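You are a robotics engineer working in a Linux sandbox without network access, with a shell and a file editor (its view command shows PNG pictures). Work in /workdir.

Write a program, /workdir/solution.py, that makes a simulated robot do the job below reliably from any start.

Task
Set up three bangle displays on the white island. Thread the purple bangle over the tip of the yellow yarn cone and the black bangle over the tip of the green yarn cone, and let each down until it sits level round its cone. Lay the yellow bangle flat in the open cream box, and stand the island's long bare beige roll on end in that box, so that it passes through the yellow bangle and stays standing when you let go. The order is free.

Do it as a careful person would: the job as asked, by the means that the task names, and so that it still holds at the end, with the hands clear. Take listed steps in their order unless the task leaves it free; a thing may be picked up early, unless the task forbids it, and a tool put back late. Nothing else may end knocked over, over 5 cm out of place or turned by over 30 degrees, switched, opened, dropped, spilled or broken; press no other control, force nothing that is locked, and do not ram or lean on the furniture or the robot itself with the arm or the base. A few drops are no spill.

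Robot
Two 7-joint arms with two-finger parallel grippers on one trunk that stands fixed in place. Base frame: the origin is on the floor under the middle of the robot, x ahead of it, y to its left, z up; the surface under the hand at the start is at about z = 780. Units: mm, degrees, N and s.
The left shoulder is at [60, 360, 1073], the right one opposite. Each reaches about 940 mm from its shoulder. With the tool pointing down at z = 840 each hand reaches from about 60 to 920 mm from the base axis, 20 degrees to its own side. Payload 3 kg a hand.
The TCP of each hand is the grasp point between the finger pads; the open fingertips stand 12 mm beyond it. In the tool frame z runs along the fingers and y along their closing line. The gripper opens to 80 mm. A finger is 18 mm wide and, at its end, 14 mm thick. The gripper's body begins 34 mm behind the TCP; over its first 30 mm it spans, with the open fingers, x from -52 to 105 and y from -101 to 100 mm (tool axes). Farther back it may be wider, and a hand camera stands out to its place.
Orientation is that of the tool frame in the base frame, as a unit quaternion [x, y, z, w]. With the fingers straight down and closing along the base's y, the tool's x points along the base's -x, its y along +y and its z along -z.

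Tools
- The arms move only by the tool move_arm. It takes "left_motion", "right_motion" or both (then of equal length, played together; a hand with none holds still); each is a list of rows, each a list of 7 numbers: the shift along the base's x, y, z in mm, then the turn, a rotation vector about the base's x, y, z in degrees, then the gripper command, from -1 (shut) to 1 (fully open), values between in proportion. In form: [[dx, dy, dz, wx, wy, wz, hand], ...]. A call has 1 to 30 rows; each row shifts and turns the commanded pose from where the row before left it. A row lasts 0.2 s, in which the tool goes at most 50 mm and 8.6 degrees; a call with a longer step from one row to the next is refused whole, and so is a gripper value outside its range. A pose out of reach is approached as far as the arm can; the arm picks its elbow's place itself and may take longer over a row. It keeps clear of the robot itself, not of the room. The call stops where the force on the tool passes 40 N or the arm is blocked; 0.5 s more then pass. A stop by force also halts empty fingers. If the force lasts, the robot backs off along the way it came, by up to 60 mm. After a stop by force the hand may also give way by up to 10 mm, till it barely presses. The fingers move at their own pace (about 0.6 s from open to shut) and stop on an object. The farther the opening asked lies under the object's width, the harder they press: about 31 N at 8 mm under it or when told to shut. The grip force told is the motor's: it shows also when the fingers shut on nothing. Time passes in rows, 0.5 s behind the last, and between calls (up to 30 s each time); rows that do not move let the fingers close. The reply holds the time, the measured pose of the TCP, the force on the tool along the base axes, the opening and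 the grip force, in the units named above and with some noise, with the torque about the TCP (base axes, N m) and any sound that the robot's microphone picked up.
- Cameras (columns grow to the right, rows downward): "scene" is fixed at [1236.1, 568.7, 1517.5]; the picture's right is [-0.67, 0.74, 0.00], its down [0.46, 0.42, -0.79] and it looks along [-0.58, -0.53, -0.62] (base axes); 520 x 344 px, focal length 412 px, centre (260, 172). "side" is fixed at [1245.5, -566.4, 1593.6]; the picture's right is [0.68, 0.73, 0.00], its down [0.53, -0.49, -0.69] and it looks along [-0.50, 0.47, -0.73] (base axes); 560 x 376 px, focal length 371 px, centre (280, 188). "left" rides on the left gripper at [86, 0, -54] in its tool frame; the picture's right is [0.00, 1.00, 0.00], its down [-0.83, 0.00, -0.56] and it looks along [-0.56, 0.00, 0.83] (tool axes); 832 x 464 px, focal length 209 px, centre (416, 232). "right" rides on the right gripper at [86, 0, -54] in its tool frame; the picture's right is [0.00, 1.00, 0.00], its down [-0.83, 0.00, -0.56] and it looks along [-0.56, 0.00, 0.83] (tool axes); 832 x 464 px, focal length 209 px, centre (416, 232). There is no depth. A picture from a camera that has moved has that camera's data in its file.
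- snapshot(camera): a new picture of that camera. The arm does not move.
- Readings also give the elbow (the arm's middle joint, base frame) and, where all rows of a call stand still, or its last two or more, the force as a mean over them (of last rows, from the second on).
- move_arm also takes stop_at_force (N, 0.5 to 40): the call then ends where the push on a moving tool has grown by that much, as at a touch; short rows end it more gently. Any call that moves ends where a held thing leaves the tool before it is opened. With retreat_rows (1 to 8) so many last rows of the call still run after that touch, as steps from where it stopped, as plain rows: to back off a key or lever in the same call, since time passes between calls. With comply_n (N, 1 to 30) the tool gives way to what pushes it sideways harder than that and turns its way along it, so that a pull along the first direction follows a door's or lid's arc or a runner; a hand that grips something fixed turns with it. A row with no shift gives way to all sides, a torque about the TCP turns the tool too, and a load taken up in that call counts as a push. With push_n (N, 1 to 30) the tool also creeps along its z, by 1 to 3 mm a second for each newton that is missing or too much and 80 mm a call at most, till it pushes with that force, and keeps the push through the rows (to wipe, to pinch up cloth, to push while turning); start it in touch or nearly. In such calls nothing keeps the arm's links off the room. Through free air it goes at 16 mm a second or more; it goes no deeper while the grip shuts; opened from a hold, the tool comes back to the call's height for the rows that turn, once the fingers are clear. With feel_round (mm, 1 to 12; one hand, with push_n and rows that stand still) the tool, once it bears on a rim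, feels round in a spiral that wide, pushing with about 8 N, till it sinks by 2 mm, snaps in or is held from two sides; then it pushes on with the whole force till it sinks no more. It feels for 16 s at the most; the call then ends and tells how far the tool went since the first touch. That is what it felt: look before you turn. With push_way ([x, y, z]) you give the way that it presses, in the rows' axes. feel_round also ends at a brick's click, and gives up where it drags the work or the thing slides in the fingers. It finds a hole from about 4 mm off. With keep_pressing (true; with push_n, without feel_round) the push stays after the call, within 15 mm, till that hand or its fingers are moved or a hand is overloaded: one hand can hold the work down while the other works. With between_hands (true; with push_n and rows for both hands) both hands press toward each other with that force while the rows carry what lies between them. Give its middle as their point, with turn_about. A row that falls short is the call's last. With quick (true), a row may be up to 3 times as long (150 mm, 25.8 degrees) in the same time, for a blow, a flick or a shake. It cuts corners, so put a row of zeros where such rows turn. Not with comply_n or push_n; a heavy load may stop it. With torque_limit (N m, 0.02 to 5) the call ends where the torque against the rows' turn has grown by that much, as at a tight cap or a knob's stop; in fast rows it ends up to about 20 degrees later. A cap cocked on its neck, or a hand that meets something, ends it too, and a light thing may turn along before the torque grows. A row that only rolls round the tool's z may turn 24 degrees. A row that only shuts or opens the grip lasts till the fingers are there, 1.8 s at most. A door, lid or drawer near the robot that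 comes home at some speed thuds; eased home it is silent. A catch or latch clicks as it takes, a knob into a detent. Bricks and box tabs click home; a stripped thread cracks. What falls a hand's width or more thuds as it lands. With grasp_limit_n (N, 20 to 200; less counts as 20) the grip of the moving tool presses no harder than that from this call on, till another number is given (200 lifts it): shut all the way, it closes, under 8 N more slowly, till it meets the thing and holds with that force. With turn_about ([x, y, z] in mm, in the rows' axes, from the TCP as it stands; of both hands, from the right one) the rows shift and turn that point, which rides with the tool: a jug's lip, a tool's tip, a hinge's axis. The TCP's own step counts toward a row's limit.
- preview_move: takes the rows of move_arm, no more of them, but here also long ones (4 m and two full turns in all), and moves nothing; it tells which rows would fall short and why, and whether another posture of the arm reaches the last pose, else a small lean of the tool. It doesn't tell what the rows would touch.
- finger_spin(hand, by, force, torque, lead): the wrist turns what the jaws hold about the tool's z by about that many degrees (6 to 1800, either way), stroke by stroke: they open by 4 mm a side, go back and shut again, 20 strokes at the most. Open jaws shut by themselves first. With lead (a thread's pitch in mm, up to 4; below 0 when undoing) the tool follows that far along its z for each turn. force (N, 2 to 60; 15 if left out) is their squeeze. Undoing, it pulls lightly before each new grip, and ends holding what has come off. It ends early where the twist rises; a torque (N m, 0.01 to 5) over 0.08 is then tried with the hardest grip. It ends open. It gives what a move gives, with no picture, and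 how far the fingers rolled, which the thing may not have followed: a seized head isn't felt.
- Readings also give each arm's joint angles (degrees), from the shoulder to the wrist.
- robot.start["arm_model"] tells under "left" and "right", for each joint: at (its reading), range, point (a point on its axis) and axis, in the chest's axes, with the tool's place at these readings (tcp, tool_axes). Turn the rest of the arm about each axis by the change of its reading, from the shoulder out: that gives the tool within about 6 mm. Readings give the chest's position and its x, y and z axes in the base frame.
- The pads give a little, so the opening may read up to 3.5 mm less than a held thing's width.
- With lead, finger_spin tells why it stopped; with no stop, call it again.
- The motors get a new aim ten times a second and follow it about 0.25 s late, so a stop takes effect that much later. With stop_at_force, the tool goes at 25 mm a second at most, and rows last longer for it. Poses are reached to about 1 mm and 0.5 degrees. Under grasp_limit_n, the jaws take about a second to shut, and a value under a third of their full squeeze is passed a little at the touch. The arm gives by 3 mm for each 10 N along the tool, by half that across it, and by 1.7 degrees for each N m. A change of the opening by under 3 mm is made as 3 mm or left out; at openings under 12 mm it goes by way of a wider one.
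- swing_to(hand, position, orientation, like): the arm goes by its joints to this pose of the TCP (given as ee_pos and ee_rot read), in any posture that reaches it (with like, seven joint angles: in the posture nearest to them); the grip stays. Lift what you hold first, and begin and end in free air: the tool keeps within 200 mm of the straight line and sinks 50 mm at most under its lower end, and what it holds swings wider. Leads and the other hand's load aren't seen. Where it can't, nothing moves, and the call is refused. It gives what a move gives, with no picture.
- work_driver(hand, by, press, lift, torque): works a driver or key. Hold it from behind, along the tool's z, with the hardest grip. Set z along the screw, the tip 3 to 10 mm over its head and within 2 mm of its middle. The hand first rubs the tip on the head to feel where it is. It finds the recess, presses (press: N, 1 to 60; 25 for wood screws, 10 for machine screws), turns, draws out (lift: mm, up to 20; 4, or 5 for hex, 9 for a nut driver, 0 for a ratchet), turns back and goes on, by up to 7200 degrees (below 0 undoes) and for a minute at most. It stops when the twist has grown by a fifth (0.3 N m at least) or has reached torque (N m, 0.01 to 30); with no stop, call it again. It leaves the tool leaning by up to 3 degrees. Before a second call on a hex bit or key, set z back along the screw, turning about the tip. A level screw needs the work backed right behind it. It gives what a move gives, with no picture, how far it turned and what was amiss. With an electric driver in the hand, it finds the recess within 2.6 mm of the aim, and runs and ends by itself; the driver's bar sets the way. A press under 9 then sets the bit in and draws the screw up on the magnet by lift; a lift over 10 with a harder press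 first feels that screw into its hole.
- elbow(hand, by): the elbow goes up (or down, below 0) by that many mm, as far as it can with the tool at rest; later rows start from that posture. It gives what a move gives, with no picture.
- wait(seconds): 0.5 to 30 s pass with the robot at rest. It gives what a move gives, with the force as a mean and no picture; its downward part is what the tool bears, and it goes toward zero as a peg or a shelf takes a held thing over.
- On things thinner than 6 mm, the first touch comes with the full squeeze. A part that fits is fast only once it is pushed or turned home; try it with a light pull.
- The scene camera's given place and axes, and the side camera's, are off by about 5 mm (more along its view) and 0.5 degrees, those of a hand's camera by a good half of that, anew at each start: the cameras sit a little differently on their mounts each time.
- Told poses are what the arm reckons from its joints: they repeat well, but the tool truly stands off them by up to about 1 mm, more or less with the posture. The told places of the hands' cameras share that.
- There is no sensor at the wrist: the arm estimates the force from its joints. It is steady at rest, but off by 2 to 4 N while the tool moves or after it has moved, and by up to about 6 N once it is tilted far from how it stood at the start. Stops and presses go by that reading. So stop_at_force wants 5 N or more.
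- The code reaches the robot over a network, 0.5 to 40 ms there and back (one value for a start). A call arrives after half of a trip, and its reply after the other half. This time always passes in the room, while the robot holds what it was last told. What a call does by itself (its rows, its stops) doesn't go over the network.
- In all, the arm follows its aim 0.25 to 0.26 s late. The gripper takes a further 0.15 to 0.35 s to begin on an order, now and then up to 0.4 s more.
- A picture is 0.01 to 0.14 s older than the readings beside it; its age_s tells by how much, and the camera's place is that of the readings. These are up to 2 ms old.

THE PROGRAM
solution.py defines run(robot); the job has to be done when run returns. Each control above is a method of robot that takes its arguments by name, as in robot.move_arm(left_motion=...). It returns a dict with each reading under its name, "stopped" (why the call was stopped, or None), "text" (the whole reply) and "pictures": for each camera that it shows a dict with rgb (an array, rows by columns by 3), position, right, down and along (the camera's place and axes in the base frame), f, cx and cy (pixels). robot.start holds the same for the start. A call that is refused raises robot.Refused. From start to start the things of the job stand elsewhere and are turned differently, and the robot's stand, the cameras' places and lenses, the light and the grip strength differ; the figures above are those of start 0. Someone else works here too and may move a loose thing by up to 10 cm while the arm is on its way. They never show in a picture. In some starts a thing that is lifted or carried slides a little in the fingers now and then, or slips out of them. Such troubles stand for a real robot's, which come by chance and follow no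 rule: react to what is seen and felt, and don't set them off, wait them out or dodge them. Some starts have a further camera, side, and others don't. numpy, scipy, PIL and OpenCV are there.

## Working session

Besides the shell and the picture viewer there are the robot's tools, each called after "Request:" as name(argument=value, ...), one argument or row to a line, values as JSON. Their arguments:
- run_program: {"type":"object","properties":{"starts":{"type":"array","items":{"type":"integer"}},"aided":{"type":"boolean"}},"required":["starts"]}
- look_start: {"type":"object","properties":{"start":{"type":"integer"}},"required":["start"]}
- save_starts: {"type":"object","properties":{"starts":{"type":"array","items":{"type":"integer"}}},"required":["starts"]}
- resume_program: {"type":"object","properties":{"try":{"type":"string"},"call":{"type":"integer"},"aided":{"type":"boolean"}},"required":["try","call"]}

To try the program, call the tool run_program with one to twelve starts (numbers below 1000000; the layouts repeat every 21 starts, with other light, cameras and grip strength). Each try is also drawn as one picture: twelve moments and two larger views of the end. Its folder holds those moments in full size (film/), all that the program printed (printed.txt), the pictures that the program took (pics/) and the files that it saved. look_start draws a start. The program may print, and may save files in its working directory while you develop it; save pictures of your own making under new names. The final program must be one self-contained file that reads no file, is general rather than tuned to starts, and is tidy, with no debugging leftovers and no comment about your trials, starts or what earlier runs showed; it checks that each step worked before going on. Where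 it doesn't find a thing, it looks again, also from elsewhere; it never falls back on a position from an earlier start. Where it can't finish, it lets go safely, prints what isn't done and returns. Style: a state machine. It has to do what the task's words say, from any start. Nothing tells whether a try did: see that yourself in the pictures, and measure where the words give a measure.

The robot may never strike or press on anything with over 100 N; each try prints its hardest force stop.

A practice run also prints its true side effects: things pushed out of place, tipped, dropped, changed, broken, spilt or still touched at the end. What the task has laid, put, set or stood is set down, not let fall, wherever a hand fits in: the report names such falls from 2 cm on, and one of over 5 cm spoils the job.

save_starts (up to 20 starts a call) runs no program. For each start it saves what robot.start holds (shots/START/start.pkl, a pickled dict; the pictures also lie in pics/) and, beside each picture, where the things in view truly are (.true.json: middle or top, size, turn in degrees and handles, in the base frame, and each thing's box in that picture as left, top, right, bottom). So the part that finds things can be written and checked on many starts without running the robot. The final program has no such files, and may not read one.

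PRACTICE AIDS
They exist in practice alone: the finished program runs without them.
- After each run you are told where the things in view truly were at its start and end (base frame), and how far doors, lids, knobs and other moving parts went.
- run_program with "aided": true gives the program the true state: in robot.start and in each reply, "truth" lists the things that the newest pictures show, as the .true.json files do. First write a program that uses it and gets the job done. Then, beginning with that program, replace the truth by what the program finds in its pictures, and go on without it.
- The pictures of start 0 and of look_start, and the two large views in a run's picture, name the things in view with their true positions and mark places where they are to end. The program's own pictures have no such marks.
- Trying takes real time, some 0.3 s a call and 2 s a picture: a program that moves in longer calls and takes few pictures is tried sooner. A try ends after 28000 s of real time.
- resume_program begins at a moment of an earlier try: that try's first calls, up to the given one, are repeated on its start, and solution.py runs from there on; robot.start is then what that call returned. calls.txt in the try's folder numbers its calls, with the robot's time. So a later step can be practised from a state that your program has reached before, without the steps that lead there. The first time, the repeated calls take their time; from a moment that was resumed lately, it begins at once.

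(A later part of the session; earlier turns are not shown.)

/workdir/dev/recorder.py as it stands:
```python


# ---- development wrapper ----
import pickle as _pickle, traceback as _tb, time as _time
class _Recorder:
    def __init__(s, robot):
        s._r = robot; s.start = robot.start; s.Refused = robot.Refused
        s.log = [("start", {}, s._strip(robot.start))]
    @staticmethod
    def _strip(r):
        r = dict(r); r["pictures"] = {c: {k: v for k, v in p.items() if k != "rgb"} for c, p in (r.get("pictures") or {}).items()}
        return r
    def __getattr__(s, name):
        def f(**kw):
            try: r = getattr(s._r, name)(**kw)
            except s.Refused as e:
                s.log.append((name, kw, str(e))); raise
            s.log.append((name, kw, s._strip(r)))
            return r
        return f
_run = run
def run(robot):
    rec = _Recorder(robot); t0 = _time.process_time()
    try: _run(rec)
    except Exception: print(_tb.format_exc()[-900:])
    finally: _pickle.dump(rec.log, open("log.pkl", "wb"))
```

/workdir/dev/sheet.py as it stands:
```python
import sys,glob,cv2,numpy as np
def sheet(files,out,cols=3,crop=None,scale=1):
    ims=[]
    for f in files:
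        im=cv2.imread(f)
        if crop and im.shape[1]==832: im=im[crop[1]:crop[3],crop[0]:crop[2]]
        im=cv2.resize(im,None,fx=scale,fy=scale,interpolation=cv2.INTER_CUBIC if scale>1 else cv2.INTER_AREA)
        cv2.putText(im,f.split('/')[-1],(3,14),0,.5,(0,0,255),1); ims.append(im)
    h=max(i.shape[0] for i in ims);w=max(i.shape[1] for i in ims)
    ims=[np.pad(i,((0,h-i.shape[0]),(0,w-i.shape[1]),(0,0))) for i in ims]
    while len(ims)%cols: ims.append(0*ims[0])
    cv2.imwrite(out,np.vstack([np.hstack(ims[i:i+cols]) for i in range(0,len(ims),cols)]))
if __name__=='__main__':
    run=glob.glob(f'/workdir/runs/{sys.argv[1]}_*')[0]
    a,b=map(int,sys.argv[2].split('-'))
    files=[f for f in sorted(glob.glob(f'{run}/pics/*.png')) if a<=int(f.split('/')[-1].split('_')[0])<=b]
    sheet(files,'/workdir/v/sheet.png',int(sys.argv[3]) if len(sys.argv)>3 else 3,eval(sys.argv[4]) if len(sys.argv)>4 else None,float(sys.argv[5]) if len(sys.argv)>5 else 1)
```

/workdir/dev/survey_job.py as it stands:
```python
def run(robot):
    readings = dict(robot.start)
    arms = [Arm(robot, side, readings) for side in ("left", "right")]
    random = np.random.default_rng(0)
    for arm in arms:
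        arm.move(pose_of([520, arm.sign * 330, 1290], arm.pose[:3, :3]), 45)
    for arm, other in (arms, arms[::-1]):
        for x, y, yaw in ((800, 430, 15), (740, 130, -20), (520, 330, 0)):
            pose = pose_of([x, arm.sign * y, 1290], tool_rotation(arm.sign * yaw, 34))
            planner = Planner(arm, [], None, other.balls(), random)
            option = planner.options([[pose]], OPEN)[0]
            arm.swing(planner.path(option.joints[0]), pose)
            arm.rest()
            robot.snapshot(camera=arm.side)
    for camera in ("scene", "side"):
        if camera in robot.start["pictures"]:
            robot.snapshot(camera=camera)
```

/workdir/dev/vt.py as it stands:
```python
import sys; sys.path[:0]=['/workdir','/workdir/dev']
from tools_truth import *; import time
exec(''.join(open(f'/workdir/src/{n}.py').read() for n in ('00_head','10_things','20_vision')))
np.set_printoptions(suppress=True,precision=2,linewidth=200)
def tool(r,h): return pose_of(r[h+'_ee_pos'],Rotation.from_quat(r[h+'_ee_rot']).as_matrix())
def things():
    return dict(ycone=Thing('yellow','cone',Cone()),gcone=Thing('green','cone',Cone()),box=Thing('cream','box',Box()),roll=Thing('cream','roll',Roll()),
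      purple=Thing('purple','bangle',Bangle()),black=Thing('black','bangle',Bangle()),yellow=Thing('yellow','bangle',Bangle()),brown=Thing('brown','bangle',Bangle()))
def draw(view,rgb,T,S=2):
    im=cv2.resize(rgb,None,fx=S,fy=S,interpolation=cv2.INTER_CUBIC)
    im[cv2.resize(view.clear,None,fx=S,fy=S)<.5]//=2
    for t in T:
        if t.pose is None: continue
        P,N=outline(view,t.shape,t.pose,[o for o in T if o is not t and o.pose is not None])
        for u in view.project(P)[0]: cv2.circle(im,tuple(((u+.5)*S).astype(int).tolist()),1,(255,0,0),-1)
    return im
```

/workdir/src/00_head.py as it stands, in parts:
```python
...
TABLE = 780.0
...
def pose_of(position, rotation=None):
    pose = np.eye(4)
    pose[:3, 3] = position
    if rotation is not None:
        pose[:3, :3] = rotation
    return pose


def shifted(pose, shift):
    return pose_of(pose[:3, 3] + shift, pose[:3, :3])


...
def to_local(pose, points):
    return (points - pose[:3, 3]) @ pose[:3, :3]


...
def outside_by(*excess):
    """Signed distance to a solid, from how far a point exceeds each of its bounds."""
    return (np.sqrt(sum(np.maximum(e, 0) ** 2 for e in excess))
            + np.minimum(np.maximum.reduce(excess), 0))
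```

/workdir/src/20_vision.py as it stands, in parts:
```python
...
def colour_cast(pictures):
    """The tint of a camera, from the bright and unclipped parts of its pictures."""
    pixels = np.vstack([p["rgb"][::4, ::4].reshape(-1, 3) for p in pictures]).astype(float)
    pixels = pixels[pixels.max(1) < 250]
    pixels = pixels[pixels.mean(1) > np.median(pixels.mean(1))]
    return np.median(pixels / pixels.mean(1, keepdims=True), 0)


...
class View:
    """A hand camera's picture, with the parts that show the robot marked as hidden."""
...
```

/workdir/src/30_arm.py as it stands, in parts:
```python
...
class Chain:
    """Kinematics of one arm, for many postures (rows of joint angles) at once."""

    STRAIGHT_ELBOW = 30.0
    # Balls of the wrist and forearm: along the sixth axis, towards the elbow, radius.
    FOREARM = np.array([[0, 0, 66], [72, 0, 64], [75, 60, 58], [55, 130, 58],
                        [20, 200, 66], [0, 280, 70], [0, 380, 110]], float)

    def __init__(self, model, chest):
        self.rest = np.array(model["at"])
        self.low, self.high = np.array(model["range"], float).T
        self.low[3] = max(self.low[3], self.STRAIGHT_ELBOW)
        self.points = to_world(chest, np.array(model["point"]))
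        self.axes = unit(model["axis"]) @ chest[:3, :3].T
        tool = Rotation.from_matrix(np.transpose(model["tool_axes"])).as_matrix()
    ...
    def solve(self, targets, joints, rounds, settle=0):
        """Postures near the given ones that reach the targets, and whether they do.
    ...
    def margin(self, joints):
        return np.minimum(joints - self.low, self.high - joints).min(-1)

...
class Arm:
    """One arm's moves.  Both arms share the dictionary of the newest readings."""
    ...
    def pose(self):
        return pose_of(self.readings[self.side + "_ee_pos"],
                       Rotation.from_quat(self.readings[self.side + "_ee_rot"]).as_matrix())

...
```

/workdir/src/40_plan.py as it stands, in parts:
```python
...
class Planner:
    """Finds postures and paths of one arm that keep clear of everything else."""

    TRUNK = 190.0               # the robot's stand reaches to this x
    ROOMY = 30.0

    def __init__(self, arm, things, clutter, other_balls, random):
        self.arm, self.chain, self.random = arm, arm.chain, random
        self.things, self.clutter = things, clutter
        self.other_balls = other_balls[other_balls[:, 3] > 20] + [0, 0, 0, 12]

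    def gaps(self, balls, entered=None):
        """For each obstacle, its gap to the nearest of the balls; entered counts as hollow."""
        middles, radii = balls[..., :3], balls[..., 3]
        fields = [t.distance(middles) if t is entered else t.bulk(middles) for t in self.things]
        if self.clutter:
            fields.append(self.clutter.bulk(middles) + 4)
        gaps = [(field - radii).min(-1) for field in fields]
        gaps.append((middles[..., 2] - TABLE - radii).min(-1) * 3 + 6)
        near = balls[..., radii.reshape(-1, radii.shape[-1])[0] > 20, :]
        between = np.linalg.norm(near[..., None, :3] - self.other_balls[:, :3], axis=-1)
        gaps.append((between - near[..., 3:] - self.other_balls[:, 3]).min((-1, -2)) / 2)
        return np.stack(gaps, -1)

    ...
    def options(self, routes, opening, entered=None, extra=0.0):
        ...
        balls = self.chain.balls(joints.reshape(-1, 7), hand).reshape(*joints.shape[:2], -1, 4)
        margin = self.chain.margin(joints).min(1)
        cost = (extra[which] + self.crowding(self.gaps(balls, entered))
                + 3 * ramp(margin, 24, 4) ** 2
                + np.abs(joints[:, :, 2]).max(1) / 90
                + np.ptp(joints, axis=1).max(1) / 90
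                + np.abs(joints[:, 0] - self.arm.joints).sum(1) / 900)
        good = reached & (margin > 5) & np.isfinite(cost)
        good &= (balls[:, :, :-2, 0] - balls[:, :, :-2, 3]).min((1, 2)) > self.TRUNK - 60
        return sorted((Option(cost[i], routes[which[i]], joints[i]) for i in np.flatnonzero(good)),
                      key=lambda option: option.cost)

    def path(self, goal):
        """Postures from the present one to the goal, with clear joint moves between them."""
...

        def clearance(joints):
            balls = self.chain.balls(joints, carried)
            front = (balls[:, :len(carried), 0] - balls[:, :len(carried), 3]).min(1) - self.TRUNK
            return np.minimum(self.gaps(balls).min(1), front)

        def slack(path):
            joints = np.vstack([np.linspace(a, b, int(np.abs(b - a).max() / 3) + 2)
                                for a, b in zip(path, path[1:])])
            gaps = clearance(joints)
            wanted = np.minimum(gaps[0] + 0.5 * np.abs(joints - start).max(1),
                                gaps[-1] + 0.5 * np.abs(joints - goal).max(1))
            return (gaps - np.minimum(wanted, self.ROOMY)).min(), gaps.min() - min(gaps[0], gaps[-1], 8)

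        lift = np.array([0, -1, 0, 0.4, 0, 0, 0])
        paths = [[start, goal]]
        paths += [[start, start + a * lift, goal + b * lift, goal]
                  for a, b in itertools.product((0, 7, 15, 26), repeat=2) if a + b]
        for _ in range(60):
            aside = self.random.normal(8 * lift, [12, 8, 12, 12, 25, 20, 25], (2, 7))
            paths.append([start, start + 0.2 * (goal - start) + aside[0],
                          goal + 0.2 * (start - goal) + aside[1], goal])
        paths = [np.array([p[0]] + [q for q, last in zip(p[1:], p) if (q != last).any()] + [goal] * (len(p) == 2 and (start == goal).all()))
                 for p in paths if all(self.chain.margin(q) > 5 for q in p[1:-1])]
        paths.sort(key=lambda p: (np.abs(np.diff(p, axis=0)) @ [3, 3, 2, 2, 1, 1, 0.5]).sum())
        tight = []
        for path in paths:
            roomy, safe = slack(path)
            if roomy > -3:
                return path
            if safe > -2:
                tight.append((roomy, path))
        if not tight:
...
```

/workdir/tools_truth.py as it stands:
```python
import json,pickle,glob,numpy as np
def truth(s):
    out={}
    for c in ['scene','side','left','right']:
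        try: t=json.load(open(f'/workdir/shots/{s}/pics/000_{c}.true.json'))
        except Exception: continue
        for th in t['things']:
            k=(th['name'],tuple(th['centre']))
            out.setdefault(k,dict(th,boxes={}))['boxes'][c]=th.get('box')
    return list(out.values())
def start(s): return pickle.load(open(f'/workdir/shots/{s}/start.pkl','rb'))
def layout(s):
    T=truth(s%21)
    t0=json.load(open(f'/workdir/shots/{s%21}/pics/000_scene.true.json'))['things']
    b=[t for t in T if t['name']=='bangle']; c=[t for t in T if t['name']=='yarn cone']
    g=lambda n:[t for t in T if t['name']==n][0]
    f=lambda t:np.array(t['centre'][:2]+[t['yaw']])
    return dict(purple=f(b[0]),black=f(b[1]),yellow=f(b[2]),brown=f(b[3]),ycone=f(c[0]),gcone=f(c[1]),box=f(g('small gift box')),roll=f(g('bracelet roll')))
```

Request:
run_program(
  starts=[43,57],
  aided=true,
)

```text
start 43: the program ran to its end; ended at 4 s after 2 calls; force stops 0; side effects: none; picture: runs/008_start43/film.png
truly, at the start (base frame, mm): bangle middle [879.0, 341.0, 788.0], turned 30.0 degrees; yarn cone middle [859.0, -2.0, 847.0], turned 136.0 degrees; bangle middle [914.0, -408.0, 788.0], turned 104.0 degrees; yarn cone middle [711.0, -244.0, 847.0], turned 115.0 degrees; bangle middle [789.0, 135.0, 788.0], turned -108.0 degrees; small gift box middle [717.0, -43.0, 802.0], turned -21.0 degrees; bracelet roll middle [519.0, -148.0, 801.0], turned 65.0 degrees; bangle middle [628.0, -400.0, 788.0], turned -90.0 degrees; snap press lever middle [888.0, -590.0, 1100.0], turned to -0.0 degrees (shut 0.0, open 48.0)
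truly, at the end (base frame, mm): bangle middle [879.0, 341.0, 788.0], turned 30.0 degrees; yarn cone middle [859.0, -2.0, 847.0], turned 136.0 degrees; bangle middle [914.0, -408.0, 788.0], turned 104.0 degrees; yarn cone middle [711.0, -244.0, 847.0], turned 115.0 degrees; bangle middle [789.0, 135.0, 788.0], turned -108.0 degrees; small gift box middle [717.0, -43.0, 802.0], turned -21.0 degrees; bracelet roll middle [519.0, -148.0, 801.0], turned 65.0 degrees
truly, parts that move: snap press lever turns from 0 (shut) to 48 (open) degrees: -0 at the start, -0 to -0 on the way, -0 at the end
Traceback (most recent call last):
  File "solution.py", line 846, in run
    try: _run(rec)
         ~~~~^^^^^
  File "solution.py", line 817, in run
    arm.swing(planner.path(option.joints[0]), pose)
              ~~~~~~~~~~~~^^^^^^^^^^^^^^^^^^
  File "solution.py", line 791, in path
    paths = [np.array([p[0]] + [q for q, last in zip(p[1:], p) if (q != last).any()] + [goal] * (len(p) == 2 and (start == goal).all()))
                                                                                       ~~~~~~~^~~~~~~~~~~~~~~~~~~~~~~~~~~~~~~~~~~~~~~~~
TypeError: can't multiply sequence by non-int of type 'numpy.bool'

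start 57: the program ran to its end; ended at 5 s after 2 calls; force stops 0; side effects: none; picture: runs/008_start57/film.png
truly, at the start (base frame, mm): bangle middle [679.0, 195.0, 788.0], turned 108.0 degrees; yarn cone middle [817.0, 254.0, 847.0], turned 82.0 degrees; bangle middle [654.0, -257.0, 788.0], turned -128.0 degrees; yarn cone middle [918.0, -315.0, 847.0], turned -67.0 degrees; bangle middle [644.0, 412.0, 788.0], turned -54.0 degrees; small gift box middle [795.0, 93.0, 802.0], turned -1.0 degrees; bracelet roll middle [446.0, 109.0, 801.0], turned -71.0 degrees; bangle middle [530.0, -297.0, 788.0], turned -90.0 degrees; snap press lever middle [838.0, -440.0, 1100.0], turned to -0.0 degrees (shut 0.0, open 48.0)
truly, at the end (base frame, mm): bangle middle [679.0, 195.0, 788.0], turned 108.0 degrees; yarn cone middle [817.0, 254.0, 847.0], turned 82.0 degrees; bangle middle [654.0, -257.0, 788.0], turned -128.0 degrees; yarn cone middle [918.0, -315.0, 847.0], turned -67.0 degrees; bangle middle [644.0, 412.0, 788.0], turned -54.0 degrees; small gift box middle [795.0, 93.0, 802.0], turned -1.0 degrees; bracelet roll middle [446.0, 109.0, 801.0], turned -71.0 degrees; snap press lever middle [838.0, -440.0, 1100.0], turned to -0.0 degrees (shut 0.0, open 48.0)
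truly, parts that move: snap press lever turns from 0 (shut) to 48 (open) degrees: -0 at the start, -0 to -0 on the way, -0 at the end
Traceback (most recent call last):
  File "solution.py", line 846, in run
    try: _run(rec)
         ~~~~^^^^^
  File "solution.py", line 817, in run
    arm.swing(planner.path(option.joints[0]), pose)
              ~~~~~~~~~~~~^^^^^^^^^^^^^^^^^^
  File "solution.py", line 791, in path
    paths = [np.array([p[0]] + [q for q, last in zip(p[1:], p) if (q != last).any()] + [goal] * (len(p) == 2 and (start == goal).all()))
                                                                                       ~~~~~~~^~~~~~~~~~~~~~~~~~~~~~~~~~~~~~~~~~~~~~~~~
TypeError: can't multiply sequence by non-int of type 'numpy.bool'
```

```bash
cd /workdir; python3 - <<'EOF'
s=open('src/40_plan.py').read()
a=s.index("        paths = [[start, goal]]\n"); b=s.index("        for _ in range(60):")
s=s[:a]+"""        rises = [[]] + [[amount * lift] for amount in (7, 15, 26)]
        paths = [[start, *(start + up for up in first), *(goal + up for up in last), goal]
                 for first, last in itertools.product(rises, repeat=2)]
"""+s[b:]
a=s.index("        paths = [np.array([p[0]]"); b=s.index("        paths.sort(")
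s=s[:a]+"        paths = [path for path in paths if all(self.chain.margin(q) > 5 for q in path[1:-1])]\n"+s[b:]
open('src/40_plan.py','w').write(s)
EOF
cat src/00_head.py src/10_things.py src/20_vision.py src/30_arm.py src/40_plan.py dev/survey_job.py dev/recorder.py > solution.py
cat > /tmp/fake.py <<'EOF'
import sys; sys.path[:0]=['/workdir']
from tools_truth import *; import solution as S, time
from scipy.spatial.transform import Rotation
class Fake:
    class Refused(Exception): pass
    def __init__(s,n):
        s.start=start(n); s.r={k:v for k,v in s.start.items()}; s.arms={h:S.Arm(s,h,s.r) for h in('left','right')}
    def set(s,h,pose,q):
        q,ok=s.arms[h].chain.solve(pose[None],np.array(q)[None],30); print(h,pose[:3,3].round(),q[0].round(),ok)
        s.r[h+'_ee_pos']=pose[:3,3]; s.r[h+'_ee_rot']=Rotation.from_matrix(pose[:3,:3]).as_quat(); s.r[h+'_joint angles']=q[0]; s.r['stopped']=None; return s.r
    def move_arm(s,**k):
        h='left' if 'left_motion' in k else 'right'; d=np.sum(k[h+'_motion'],0); a=s.arms[h]
        return s.set(h,S.shifted(a.pose,d[:3]),a.joints)
    def swing_to(s,hand,position,orientation,like): return s.set(hand,S.pose_of(position,Rotation.from_quat(orientation).as_matrix()),like)
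    def wait(s,**k): return s.r
    def snapshot(s,**k): return {}
t=time.time(); S._run(Fake(1)); print(time.time()-t)
EOF
python3 /tmp/fake.py
```

```text
left [ 520.  330. 1290.] [  1. -16.   2. 104.   1.  92.   3.] [ True]
right [ 520. -330. 1290.] [  6. -16.  -2. 104.  -0.  92.   4.] [ True]
left [ 623.  359. 1294.] [ -1.  -5.   2.  95.  -2.  79. -53.] [ True]
left [ 718.  393. 1295.] [  -4.    6.    2.   86.   -5.   66. -110.] [ True]
left [ 800.  430. 1290.] [  -6.   16.    2.   77.   -8.   54. -166.] [ True]
left [ 740.  130. 1290.] [  15.   11.    4.   85.   -0.   50. -181.] [ True]
left [ 673.  137. 1010.] [ -22.   29.   49.   99.  -22.   62. -165.] [ True]
left [ 596.  167. 1054.] [ -59.   48.   93.  113.  -44.   73. -149.] [ True]
left [ 520.  330. 1290.] [ -96.   66.  137.  127.  -66.   84. -132.] [ True]
right [ 623. -356. 1295.] [  2.  -5.  -0.  95.  -3.  79. -53.] [ True]
right [ 718. -389. 1295.] [  -3.    6.    2.   86.   -6.   66. -109.] [ True]
right [ 800. -430. 1290.] [  -7.   16.    3.   77.   -9.   54. -166.] [ True]
right [ 740. -130. 1290.] [  19.   11.   -1.   85.    1.   50. -182.] [ True]Traceback (most recent call last):
  File "/tmp/fake.py", line 17, in <module>
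    t=time.time(); S._run(Fake(1)); print(time.time()-t)
                   ~~~~~~^^^^^^^^^
  File "/workdir/solution.py", line 815, in run
    option = planner.options([[pose]], OPEN)[0]
             ~~~~~~~~~~~~~~~~~~~~~~~~~~~~~~~^^^
IndexError: list index out of range
```

```bash
cd /workdir; python3 - <<'EOF'
s=open('src/40_plan.py').read()
s=s.replace("        good &= (balls[:, :, :-2, 0] - balls[:, :, :-2, 3]).min((1, 2)) > self.TRUNK - 60\n","")
s=s.replace("""        gaps.append((middles[..., 2] - TABLE - radii).min(-1) * 3 + 6)
""","""        gaps.append((middles[..., 2] - TABLE - radii).min(-1) * 3 + 6)
        gaps.append(outside_by(middles[..., 0] - radii - self.TRUNK,
                               middles[..., 2] - radii - self.TRUNK_TOP).min(-1))
""")
s=s.replace("""    TRUNK = 190.0               # the robot's stand reaches to this x
""","""    TRUNK, TRUNK_TOP = 190.0, 1150.0        # the robot's stand reaches to this x and z
""")
s=s.replace("""        def clearance(joints):
            balls = self.chain.balls(joints, carried)
            front = (balls[:, :len(carried), 0] - balls[:, :len(carried), 3]).min(1) - self.TRUNK
            return np.minimum(self.gaps(balls).min(1), front)

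""","")
s=s.replace("gaps = clearance(joints)","gaps = self.gaps(self.chain.balls(joints, carried)).min(1)")
open('src/40_plan.py','w').write(s)
s=open('src/30_arm.py').read()
s=s.replace("[20, 200, 66], [0, 280, 70], [0, 380, 110]]","[20, 200, 66], [0, 280, 70], [0, 380, 90]]")
open('src/30_arm.py','w').write(s)
EOF
sed -i 's/(520, 330, 0)/(560, 330, 0)/; s/\[520, arm.sign/[560, arm.sign/' dev/survey_job.py
cat src/00_head.py src/10_things.py src/20_vision.py src/30_arm.py src/40_plan.py dev/survey_job.py dev/recorder.py > solution.py; python3 /tmp/fake.py
```

```text
left [ 560.  330. 1290.] [ 1. -9.  2. 96.  0. 93.  3.] [ True]
right [ 560. -330. 1290.] [ 6. -9. -2. 96. -0. 93.  4.] [ True]
left [ 649.  360. 1290.] [ -1.  -0.   2.  90.  -2.  80. -53.] [ True]
left [ 730.  394. 1290.] [  -4.    8.    2.   83.   -5.   67. -110.] [ True]
left [ 800.  430. 1290.] [  -6.   16.    2.   77.   -8.   54. -166.] [ True]
left [ 740.  130. 1290.] [  15.   11.    4.   85.   -0.   50. -181.] [ True]
left [ 560.  330. 1290.] [  15.  -29.   -9.  127.  -11.   48. -169.] [ True]
right [ 649. -358. 1290.] [  1.  -0.  -0.  90.  -3.  80. -53.] [ True]
right [ 730. -391. 1290.] [  -3.    8.    1.   83.   -6.   67. -109.] [ True]
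right [ 800. -430. 1290.] [  -7.   16.    3.   77.   -9.   54. -166.] [ True]
right [ 740. -130. 1290.] [  19.   11.   -1.   85.    1.   50. -182.] [ True]
right [ 560. -330. 1290.] [  17.  -29.  -10.  127.  -12.   48. -169.] [ True]
0.2698228359222412
```

Request:
run_program(
  starts=[42,43,44,45,46,47,48,49,50,51,52],
  aided=true,
)

```text
start 42: the program ran to its end; ended at 33 s after 29 calls; force stops 0; side effects: none; picture: runs/009_start42/film.png
truly, at the start (base frame, mm): bangle middle [768.0, 373.0, 788.0], turned -121.0 degrees; yarn cone middle [837.0, 61.0, 847.0], turned -102.0 degrees; bangle middle [821.0, -458.0, 788.0], turned 64.0 degrees; yarn cone middle [778.0, -323.0, 847.0], turned 38.0 degrees; bangle middle [518.0, -50.0, 788.0], turned 95.0 degrees; small gift box middle [804.0, -147.0, 802.0], turned 91.0 degrees; bracelet roll middle [637.0, -35.0, 801.0], turned 107.0 degrees; bangle middle [615.0, -400.0, 788.0], turned -90.0 degrees
truly, at the end (base frame, mm): bangle middle [768.0, 373.0, 788.0], turned -121.0 degrees; yarn cone middle [837.0, 61.0, 847.0], turned -102.0 degrees; bangle middle [821.0, -458.0, 788.0], turned 64.0 degrees; yarn cone middle [778.0, -323.0, 847.0], turned 38.0 degrees; bangle middle [518.0, -50.0, 788.0], turned 95.0 degrees; small gift box middle [804.0, -147.0, 802.0], turned 91.0 degrees; bracelet roll middle [637.0, -35.0, 801.0], turned 107.0 degrees
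truly, parts that move: snap press lever turns from 0 (shut) to 48 (open) degrees: -0 at the start, -0 to -0 on the way, -0 at the end; snap press ram slides from 0 (shut) to 40 (open) mm: -0 at the start, -0 to -0 on the way, -0 at the end

start 43: the program ran to its end; ended at 34 s after 28 calls; force stops 0; side effects: none; picture: runs/009_start43/film.png
truly, at the start (base frame, mm): bangle middle [879.0, 341.0, 788.0], turned 30.0 degrees; yarn cone middle [859.0, -2.0, 847.0], turned 136.0 degrees; bangle middle [914.0, -408.0, 788.0], turned 104.0 degrees; yarn cone middle [711.0, -244.0, 847.0], turned 115.0 degrees; bangle middle [789.0, 135.0, 788.0], turned -108.0 degrees; small gift box middle [717.0, -43.0, 802.0], turned -21.0 degrees; bracelet roll middle [519.0, -148.0, 801.0], turned 65.0 degrees; bangle middle [628.0, -400.0, 788.0], turned -90.0 degrees; snap press lever middle [888.0, -590.0, 1100.0], turned to -0.0 degrees (shut 0.0, open 48.0)
truly, at the end (base frame, mm): bangle middle [879.0, 341.0, 788.0], turned 30.0 degrees; yarn cone middle [859.0, -2.0, 847.0], turned 136.0 degrees; bangle middle [914.0, -408.0, 788.0], turned 104.0 degrees; yarn cone middle [711.0, -244.0, 847.0], turned 115.0 degrees; bangle middle [789.0, 135.0, 788.0], turned -108.0 degrees; small gift box middle [717.0, -43.0, 802.0], turned -21.0 degrees; bracelet roll middle [519.0, -148.0, 801.0], turned 65.0 degrees
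truly, parts that move: snap press lever turns from 0 (shut) to 48 (open) degrees: -0 at the start, -0 to -0 on the way, -0 at the end; snap press ram slides from 0 (shut) to 40 (open) mm: -0 at the start, -0 to -0 on the way, -0 at the end

start 44: the program ran to its end; ended at 31 s after 27 calls; force stops 0; side effects: none; picture: runs/009_start44/film.png
truly, at the start (base frame, mm): bangle middle [644.0, 268.0, 788.0], turned -34.0 degrees; yarn cone middle [915.0, 216.0, 847.0], turned 154.0 degrees; bangle middle [748.0, -354.0, 788.0], turned -119.0 degrees; yarn cone middle [742.0, -197.0, 847.0], turned -148.0 degrees; bangle middle [696.0, 90.0, 788.0], turned -139.0 degrees; small gift box middle [635.0, -55.0, 802.0], turned -90.0 degrees; bracelet roll middle [517.0, -141.0, 801.0], turned -102.0 degrees; bangle middle [538.0, -400.0, 788.0], turned -90.0 degrees
truly, at the end (base frame, mm): bangle middle [644.0, 268.0, 788.0], turned -34.0 degrees; yarn cone middle [915.0, 216.0, 847.0], turned 154.0 degrees; bangle middle [748.0, -354.0, 788.0], turned -119.0 degrees; yarn cone middle [742.0, -197.0, 847.0], turned -148.0 degrees; bangle middle [696.0, 90.0, 788.0], turned -139.0 degrees; small gift box middle [635.0, -55.0, 802.0], turned -90.0 degrees; bracelet roll middle [517.0, -141.0, 801.0], turned -102.0 degrees
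truly, parts that move: snap press lever turns from 0 (shut) to 48 (open) degrees: -0 at the start, -0 to -0 on the way, -0 at the end; snap press ram slides from 0 (shut) to 40 (open) mm: -0 at the start, -0 to -0 on the way, -0 at the end

start 45: the program ran to its end; ended at 30 s after 26 calls; force stops 0; side effects: none; picture: runs/009_start45/film.png
truly, at the start (base frame, mm): bangle middle [680.0, 394.0, 788.0], turned -95.0 degrees; yarn cone middle [668.0, 95.0, 847.0], turned -178.0 degrees; bangle middle [608.0, -545.0, 788.0], turned -75.0 degrees; yarn cone middle [759.0, -84.0, 847.0], turned -48.0 degrees; bangle middle [731.0, 207.0, 788.0], turned 23.0 degrees; small gift box middle [781.0, 43.0, 802.0], turned 95.0 degrees; bracelet roll middle [509.0, -100.0, 801.0], turned -90.0 degrees; bangle middle [529.0, -400.0, 788.0], turned -90.0 degrees; island bracelet drawer middle [616.0, 358.0, 653.0], slid to 0.0 (shut 0.0, open 336.0)
truly, at the end (base frame, mm): bangle middle [680.0, 394.0, 788.0], turned -95.0 degrees; yarn cone middle [668.0, 95.0, 847.0], turned -178.0 degrees; bangle middle [608.0, -545.0, 788.0], turned -75.0 degrees; yarn cone middle [759.0, -84.0, 847.0], turned -48.0 degrees; bangle middle [731.0, 207.0, 788.0], turned 23.0 degrees; small gift box middle [781.0, 43.0, 802.0], turned 95.0 degrees; bracelet roll middle [509.0, -100.0, 801.0], turned -90.0 degrees
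truly, parts that move: island bracelet drawer slides from 0 (shut) to 336 (open) mm: 0 at the start, 0 to 0 on the way, 0 at the end; snap press lever turns from 0 (shut) to 48 (open) degrees: -0 at the start, -0 to -0 on the way, -0 at the end; snap press ram slides from 0 (shut) to 40 (open) mm: -0 at the start, -0 to -0 on the way, -0 at the end

start 46: the program ran to its end; ended at 34 s after 28 calls; force stops 0; side effects: none; picture: runs/009_start46/film.png
truly, at the start (base frame, mm): bangle middle [668.0, 462.0, 788.0], turned 159.0 degrees; yarn cone middle [833.0, 14.0, 847.0], turned 22.0 degrees; bangle middle [858.0, -336.0, 788.0], turned 24.0 degrees; yarn cone middle [662.0, -153.0, 847.0], turned 44.0 degrees; bangle middle [645.0, 147.0, 788.0], turned -40.0 degrees; small gift box middle [692.0, -15.0, 802.0], turned 104.0 degrees; bracelet roll middle [550.0, -50.0, 801.0], turned -90.0 degrees; bangle middle [570.0, -350.0, 788.0], turned -90.0 degrees; snap press lever middle [938.0, -540.0, 1100.0], turned to -0.0 degrees (shut 0.0, open 48.0)
truly, at the end (base frame, mm): bangle middle [668.0, 462.0, 788.0], turned 159.0 degrees; yarn cone middle [833.0, 14.0, 847.0], turned 22.0 degrees; bangle middle [858.0, -336.0, 788.0], turned 24.0 degrees; yarn cone middle [662.0, -153.0, 847.0], turned 44.0 degrees; bangle middle [645.0, 147.0, 788.0], turned -40.0 degrees; small gift box middle [692.0, -15.0, 802.0], turned 104.0 degrees; bracelet roll middle [550.0, -50.0, 801.0], turned -90.0 degrees
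truly, parts that move: snap press lever turns from 0 (shut) to 48 (open) degrees: -0 at the start, -0 to -0 on the way, -0 at the end; snap press ram slides from 0 (shut) to 40 (open) mm: -0 at the start, -0 to -0 on the way, -0 at the end

start 47: the program ran to its end; ended at 32 s after 27 calls; force stops 0; side effects: none; picture: runs/009_start47/film.png
truly, at the start (base frame, mm): bangle middle [804.0, 259.0, 788.0], turned -73.0 degrees; yarn cone middle [788.0, -8.0, 847.0], turned 179.0 degrees; bangle middle [735.0, -445.0, 788.0], turned 41.0 degrees; yarn cone middle [856.0, -113.0, 847.0], turned 84.0 degrees; bangle middle [506.0, 290.0, 788.0], turned -115.0 degrees; small gift box middle [660.0, -66.0, 802.0], turned 11.0 degrees; bracelet roll middle [507.0, -56.0, 801.0], turned -75.0 degrees; bangle middle [580.0, -359.0, 788.0], turned -90.0 degrees
truly, at the end (base frame, mm): bangle middle [804.0, 259.0, 788.0], turned -73.0 degrees; yarn cone middle [788.0, -8.0, 847.0], turned 179.0 degrees; bangle middle [735.0, -445.0, 788.0], turned 41.0 degrees; yarn cone middle [856.0, -113.0, 847.0], turned 84.0 degrees; bangle middle [506.0, 290.0, 788.0], turned -115.0 degrees; small gift box middle [660.0, -66.0, 802.0], turned 11.0 degrees; bracelet roll middle [507.0, -56.0, 801.0], turned -75.0 degrees
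truly, parts that move: snap press lever turns from 0 (shut) to 48 (open) degrees: -0 at the start, -0 to -0 on the way, -0 at the end; snap press ram slides from 0 (shut) to 40 (open) mm: -0 at the start, -0 to -0 on the way, -0 at the end

start 48: the program ran to its end; ended at 32 s after 28 calls; force stops 0; side effects: none; picture: runs/009_start48/film.png
truly, at the start (base frame, mm): bangle middle [684.0, 309.0, 788.0], turned 151.0 degrees; yarn cone middle [780.0, 194.0, 847.0], turned 87.0 degrees; bangle middle [790.0, -428.0, 788.0], turned 80.0 degrees; yarn cone middle [920.0, -412.0, 847.0], turned -50.0 degrees; bangle middle [654.0, 129.0, 788.0], turned 20.0 degrees; small gift box middle [671.0, -208.0, 802.0], turned -28.0 degrees; bracelet roll middle [573.0, -16.0, 801.0], turned 175.0 degrees; bangle middle [490.0, -400.0, 788.0], turned -90.0 degrees; snap press lever middle [888.0, -590.0, 1100.0], turned to -0.0 degrees (shut 0.0, open 48.0); island bracelet drawer middle [616.0, 358.0, 653.0], slid to 0.0 (shut 0.0, open 336.0)
truly, at the end (base frame, mm): bangle middle [684.0, 309.0, 788.0], turned 151.0 degrees; yarn cone middle [780.0, 194.0, 847.0], turned 87.0 degrees; bangle middle [790.0, -428.0, 788.0], turned 80.0 degrees; yarn cone middle [920.0, -412.0, 847.0], turned -50.0 degrees; bangle middle [654.0, 129.0, 788.0], turned 20.0 degrees; small gift box middle [671.0, -208.0, 802.0], turned -28.0 degrees; bracelet roll middle [573.0, -16.0, 801.0], turned 175.0 degrees
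truly, parts that move: snap press lever turns from 0 (shut) to 48 (open) degrees: -0 at the start, -0 to -0 on the way, -0 at the end; island bracelet drawer slides from 0 (shut) to 336 (open) mm: 0 at the start, 0 to 0 on the way, 0 at the end; snap press ram slides from 0 (shut) to 40 (open) mm: -0 at the start, -0 to -0 on the way, -0 at the end

start 49: the program ran to its end; ended at 32 s after 28 calls; force stops 0; side effects: none; picture: runs/009_start49/film.png
truly, at the start (base frame, mm): bangle middle [684.0, 97.0, 788.0], turned 71.0 degrees; yarn cone middle [802.0, -144.0, 847.0], turned -164.0 degrees; bangle middle [661.0, -305.0, 788.0], turned 116.0 degrees; yarn cone middle [861.0, -428.0, 847.0], turned 15.0 degrees; bangle middle [612.0, 210.0, 788.0], turned 8.0 degrees; small gift box middle [852.0, 11.0, 802.0], turned -9.0 degrees; bracelet roll middle [565.0, -150.0, 801.0], turned -90.0 degrees; bangle middle [585.0, -450.0, 788.0], turned -90.0 degrees
truly, at the end (base frame, mm): bangle middle [684.0, 97.0, 788.0], turned 71.0 degrees; yarn cone middle [802.0, -144.0, 847.0], turned -164.0 degrees; bangle middle [661.0, -305.0, 788.0], turned 116.0 degrees; yarn cone middle [861.0, -428.0, 847.0], turned 15.0 degrees; bangle middle [612.0, 210.0, 788.0], turned 8.0 degrees; small gift box middle [852.0, 11.0, 802.0], turned -9.0 degrees; bracelet roll middle [565.0, -150.0, 801.0], turned -90.0 degrees
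truly, parts that move: snap press lever turns from 0 (shut) to 48 (open) degrees: -0 at the start, -0 to -0 on the way, -0 at the end; snap press ram slides from 0 (shut) to 40 (open) mm: -0 at the start, -0 to -0 on the way, -0 at the end

start 50: the program ran to its end; ended at 33 s after 29 calls; force stops 0; side effects: none; picture: runs/009_start50/film.png
truly, at the start (base frame, mm): bangle middle [834.0, 393.0, 788.0], turned 23.0 degrees; yarn cone middle [873.0, 238.0, 847.0], turned -170.0 degrees; bangle middle [618.0, -304.0, 788.0], turned -86.0 degrees; yarn cone middle [816.0, -308.0, 847.0], turned -102.0 degrees; bangle middle [710.0, 318.0, 788.0], turned 154.0 degrees; small gift box middle [809.0, 52.0, 802.0], turned -165.0 degrees; bracelet roll middle [522.0, -194.0, 801.0], turned 91.0 degrees; bangle middle [546.0, -400.0, 788.0], turned -90.0 degrees; earring holder middle [948.0, -210.0, 800.0], turned -100.0 degrees; sunglasses middle [926.0, -48.0, 804.0], turned -78.0 degrees; island shell drawer middle [616.0, -55.0, 653.0], slid to 0.0 (shut 0.0, open 336.0)
truly, at the end (base frame, mm): bangle middle [834.0, 393.0, 788.0], turned 23.0 degrees; yarn cone middle [873.0, 238.0, 847.0], turned -170.0 degrees; bangle middle [618.0, -304.0, 788.0], turned -86.0 degrees; yarn cone middle [816.0, -308.0, 847.0], turned -102.0 degrees; bangle middle [710.0, 318.0, 788.0], turned 154.0 degrees; small gift box middle [809.0, 52.0, 802.0], turned -165.0 degrees; bracelet roll middle [522.0, -194.0, 801.0], turned 91.0 degrees
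truly, parts that move: island shell drawer slides from 0 (shut) to 336 (open) mm: 0 at the start, 0 to 0 on the way, 0 at the end; snap press lever turns from 0 (shut) to 48 (open) degrees: -0 at the start, -0 to -0 on the way, -0 at the end; snap press ram slides from 0 (shut) to 40 (open) mm: -0 at the start, -0 to -0 on the way, -0 at the end

start 51: the program ran to its end; ended at 32 s after 26 calls; force stops 0; side effects: none; picture: runs/009_start51/film.png
truly, at the start (base frame, mm): bangle middle [719.0, 230.0, 788.0], turned 57.0 degrees; yarn cone middle [839.0, 223.0, 847.0], turned 146.0 degrees; bangle middle [627.0, -202.0, 788.0], turned -26.0 degrees; yarn cone middle [682.0, -379.0, 847.0], turned -69.0 degrees; bangle middle [525.0, 345.0, 788.0], turned 92.0 degrees; small gift box middle [789.0, -6.0, 802.0], turned 159.0 degrees; bracelet roll middle [540.0, 18.0, 801.0], turned -141.0 degrees; bangle middle [580.0, -310.0, 788.0], turned -90.0 degrees
truly, at the end (base frame, mm): bangle middle [719.0, 230.0, 788.0], turned 57.0 degrees; yarn cone middle [839.0, 223.0, 847.0], turned 146.0 degrees; bangle middle [627.0, -202.0, 788.0], turned -26.0 degrees; yarn cone middle [682.0, -379.0, 847.0], turned -69.0 degrees; bangle middle [525.0, 345.0, 788.0], turned 92.0 degrees; small gift box middle [789.0, -6.0, 802.0], turned 159.0 degrees; bracelet roll middle [540.0, 18.0, 801.0], turned -141.0 degrees; snap press lever middle [888.0, -540.0, 1100.0], turned to -0.0 degrees (shut 0.0, open 48.0)
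truly, parts that move: snap press lever turns from 0 (shut) to 48 (open) degrees: -0 at the start, -0 to -0 on the way, -0 at the end; snap press ram slides from 0 (shut) to 40 (open) mm: -0 at the start, -0 to -0 on the way, -0 at the end

start 52: the program ran to its end; ended at 29 s after 26 calls; force stops 0; side effects: none; picture: runs/009_start52/film.png
truly, at the start (base frame, mm): bangle middle [665.0, 466.0, 788.0], turned 83.0 degrees; yarn cone middle [635.0, 315.0, 847.0], turned -36.0 degrees; bangle middle [526.0, -487.0, 788.0], turned 51.0 degrees; yarn cone middle [739.0, -425.0, 847.0], turned -74.0 degrees; bangle middle [673.0, 192.0, 788.0], turned -147.0 degrees; small gift box middle [651.0, 20.0, 802.0], turned -23.0 degrees; bracelet roll middle [698.0, -142.0, 801.0], turned -2.0 degrees; bangle middle [529.0, -350.0, 788.0], turned -90.0 degrees; snap press lever middle [888.0, -540.0, 1100.0], turned to -0.0 degrees (shut 0.0, open 48.0); leather tab middle [730.0, -520.0, 782.0], turned -84.0 degrees; snap press ram middle [890.0, -540.0, 925.0], slid to -0.0 (shut 0.0, open 40.0); leather tab middle [775.0, -520.0, 782.0], turned -90.0 degrees
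truly, at the end (base frame, mm): bangle middle [665.0, 466.0, 788.0], turned 83.0 degrees; yarn cone middle [635.0, 315.0, 847.0], turned -36.0 degrees; bangle middle [526.0, -487.0, 788.0], turned 51.0 degrees; yarn cone middle [739.0, -425.0, 847.0], turned -74.0 degrees; bangle middle [673.0, 192.0, 788.0], turned -147.0 degrees; small gift box middle [651.0, 20.0, 802.0], turned -23.0 degrees; bracelet roll middle [698.0, -142.0, 801.0], turned -2.0 degrees; snap press lever middle [888.0, -540.0, 1100.0], turned to -0.0 degrees (shut 0.0, open 48.0)
truly, parts that move: snap press lever turns from 0 (shut) to 48 (open) degrees: -0 at the start, -0 to -0 on the way, -0 at the end; snap press ram slides from 0 (shut) to 40 (open) mm: -0 at the start, -0 to -0 on the way, -0 at the end
```

```bash
cd /workdir; ls runs/009_start42/pics | tr '\n' ' '; cat > dev/load.py <<'EOF'
import sys,glob,pickle,time; sys.path[:0]=['/workdir','/workdir/dev']
from tools_truth import *
import cv2
def load(run):
    d=sorted(glob.glob(f'/workdir/runs/{run}'))[-1]; log=pickle.load(open(d+'/log.pkl','rb')); n=0
    files=sorted(glob.glob(d+'/pics/*.png')); by={}
    for f in files: by.setdefault(f.split('_')[-1][:-4],[]).append(f)
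    for name,kw,r in log:
        if isinstance(r,str): continue
        for c,p in r['pictures'].items(): p['file']=by[c].pop(0); p['rgb']=cv2.imread(p['file'])[:,:,::-1].copy()
    return log
def shots(log):
    rd={}; out=[]
    for name,kw,r in log:
        if isinstance(r,str): continue
        rd.update(r)
        for c,p in r['pictures'].items(): out.append((c,p,dict(rd)))
    return out
EOF
cat > /tmp/a.py <<'EOF'
exec(open('/workdir/dev/vt.py').read()); from load import *
for s in range(42,53):
    sh=shots(load(f'009_start{s}'))
    for h in('left','right'):
        ls=[x for x in sh if x[0]==h]; cast=colour_cast([x[1] for x in ls]); vs=[View(p,tool(r,h),cast) for c,p,r in ls]
        rel=np.array([to_local(v.tool,v.told[:3,3]) for v in vs])
        print(s,h,cast,rel.mean(0),np.ptp(rel,axis=0),[int(100*(p['rgb'].max(2)>=254).mean()) for c,p,r in ls],ls[0][1]['f'])
EOF
python3 /tmp/a.py; python3 - <<'EOF'
import sys; sys.path[:0]=['/workdir/dev']
from sheet import *
f=sorted(glob.glob('/workdir/runs/009_start52/pics/*.png'))[4:]
sheet(f,'/workdir/v/sheet.png',2,None,0.85)
EOF
```

```text
000_left.json 000_left.png 000_right.json 000_right.png 000_scene.json 000_scene.png 000_side.json 000_side.png 008_left.json 008_left.png 012_left.json 012_left.png 016_left.json 016_left.png 024_right.json 024_right.png 027_right.json 027_right.png 032_right.json 032_right.png 033_scene.json 033_scene.png 034_side.json 034_side.png 42 left [1.   1.02 0.98] [ 86.13   0.08 -53.81] [0.3  0.41 0.25] [0, 0, 0, 0] 209.0
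42 right [1.   1.02 0.99] [ 85.94   0.02 -54.46] [1.73 1.37 0.96] [1, 0, 0, 0] 209.0
43 left [1.01 1.01 0.98] [ 85.93   0.19 -53.63] [0.2  0.34 0.34] [0, 0, 0, 0] 209.0
43 right [1.04 1.   0.95] [ 85.88   0.02 -54.43] [1.66 0.49 0.59] [3, 3, 10, 0] 209.0
44 left [1. 1. 1.] [ 86.11   0.07 -53.81] [0.3  0.29 0.5 ] [0, 0, 0, 0] 209.0
44 right [1.09 0.98 0.92] [ 85.96  -0.03 -54.46] [1.71 1.02 0.59] [1, 1, 0, 0] 209.0
45 left [1.04 1.   0.96] [ 86.05  -0.12 -53.79] [0.26 0.28 0.2 ] [0, 0, 0, 0] 209.0
45 right [1.04 0.99 0.97] [ 85.95   0.25 -54.45] [0.85 1.55 0.36] [0, 0, 0, 0] 209.0
46 left [1.01 1.01 0.98] [ 86.11  -0.11 -53.87] [0.52 0.48 0.28] [0, 0, 4, 0] 209.0
46 right [0.97 1.01 1.02] [ 86.02  -0.22 -54.11] [0.24 1.42 0.57] [0, 6, 2, 0] 209.0
47 left [1.06 1.02 0.92] [ 87.9    0.08 -52.42] [0.68 0.46 0.55] [2, 0, 0, 0] 209.0
47 right [1.05 1.02 0.93] [ 86.45  -0.54 -53.79] [0.74 1.92 0.58] [0, 0, 0, 0] 209.0
48 left [1.08 1.   0.92] [ 85.96  -0.16 -53.77] [0.87 0.5  0.41] [0, 0, 0, 0] 209.0
48 right [1.04 1.01 0.95] [ 86.38   0.26 -53.7 ] [2.03 1.3  0.64] [6, 11, 17, 0] 209.0
49 left [1.04 1.02 0.94] [ 85.97  -0.03 -53.7 ] [0.25 0.48 0.04] [0, 0, 0, 0] 209.0
49 right [1.05 1.01 0.94] [ 85.94  -0.41 -54.45] [1.49 1.26 0.63] [0, 0, 0, 0] 209.0
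50 left [1.02 1.   0.98] [ 85.88   0.02 -53.83] [0.7  0.66 0.66] [0, 0, 0, 0] 209.0
50 right [1.02 1.   0.98] [ 86.65   0.02 -53.75] [1.89 0.57 0.46] [0, 13, 18, 3] 209.0
51 left [1.   1.01 0.99] [ 86.06   0.12 -53.79] [0.2  0.17 0.38] [0, 0, 0, 0] 209.0
51 right [1.02 1.   0.98] [ 86.01   0.44 -54.34] [1.13 1.64 0.64] [0, 0, 0, 0] 209.0
52 left [1.   1.01 0.99] [ 86.19   0.11 -53.9 ] [0.26 0.31 0.24] [0, 0, 0, 0] 209.0
52 right [1.06 0.99 0.95] [ 86.51  -0.31 -53.66] [1.26 0.89 0.37] [2, 0, 0, 0] 209.0
```

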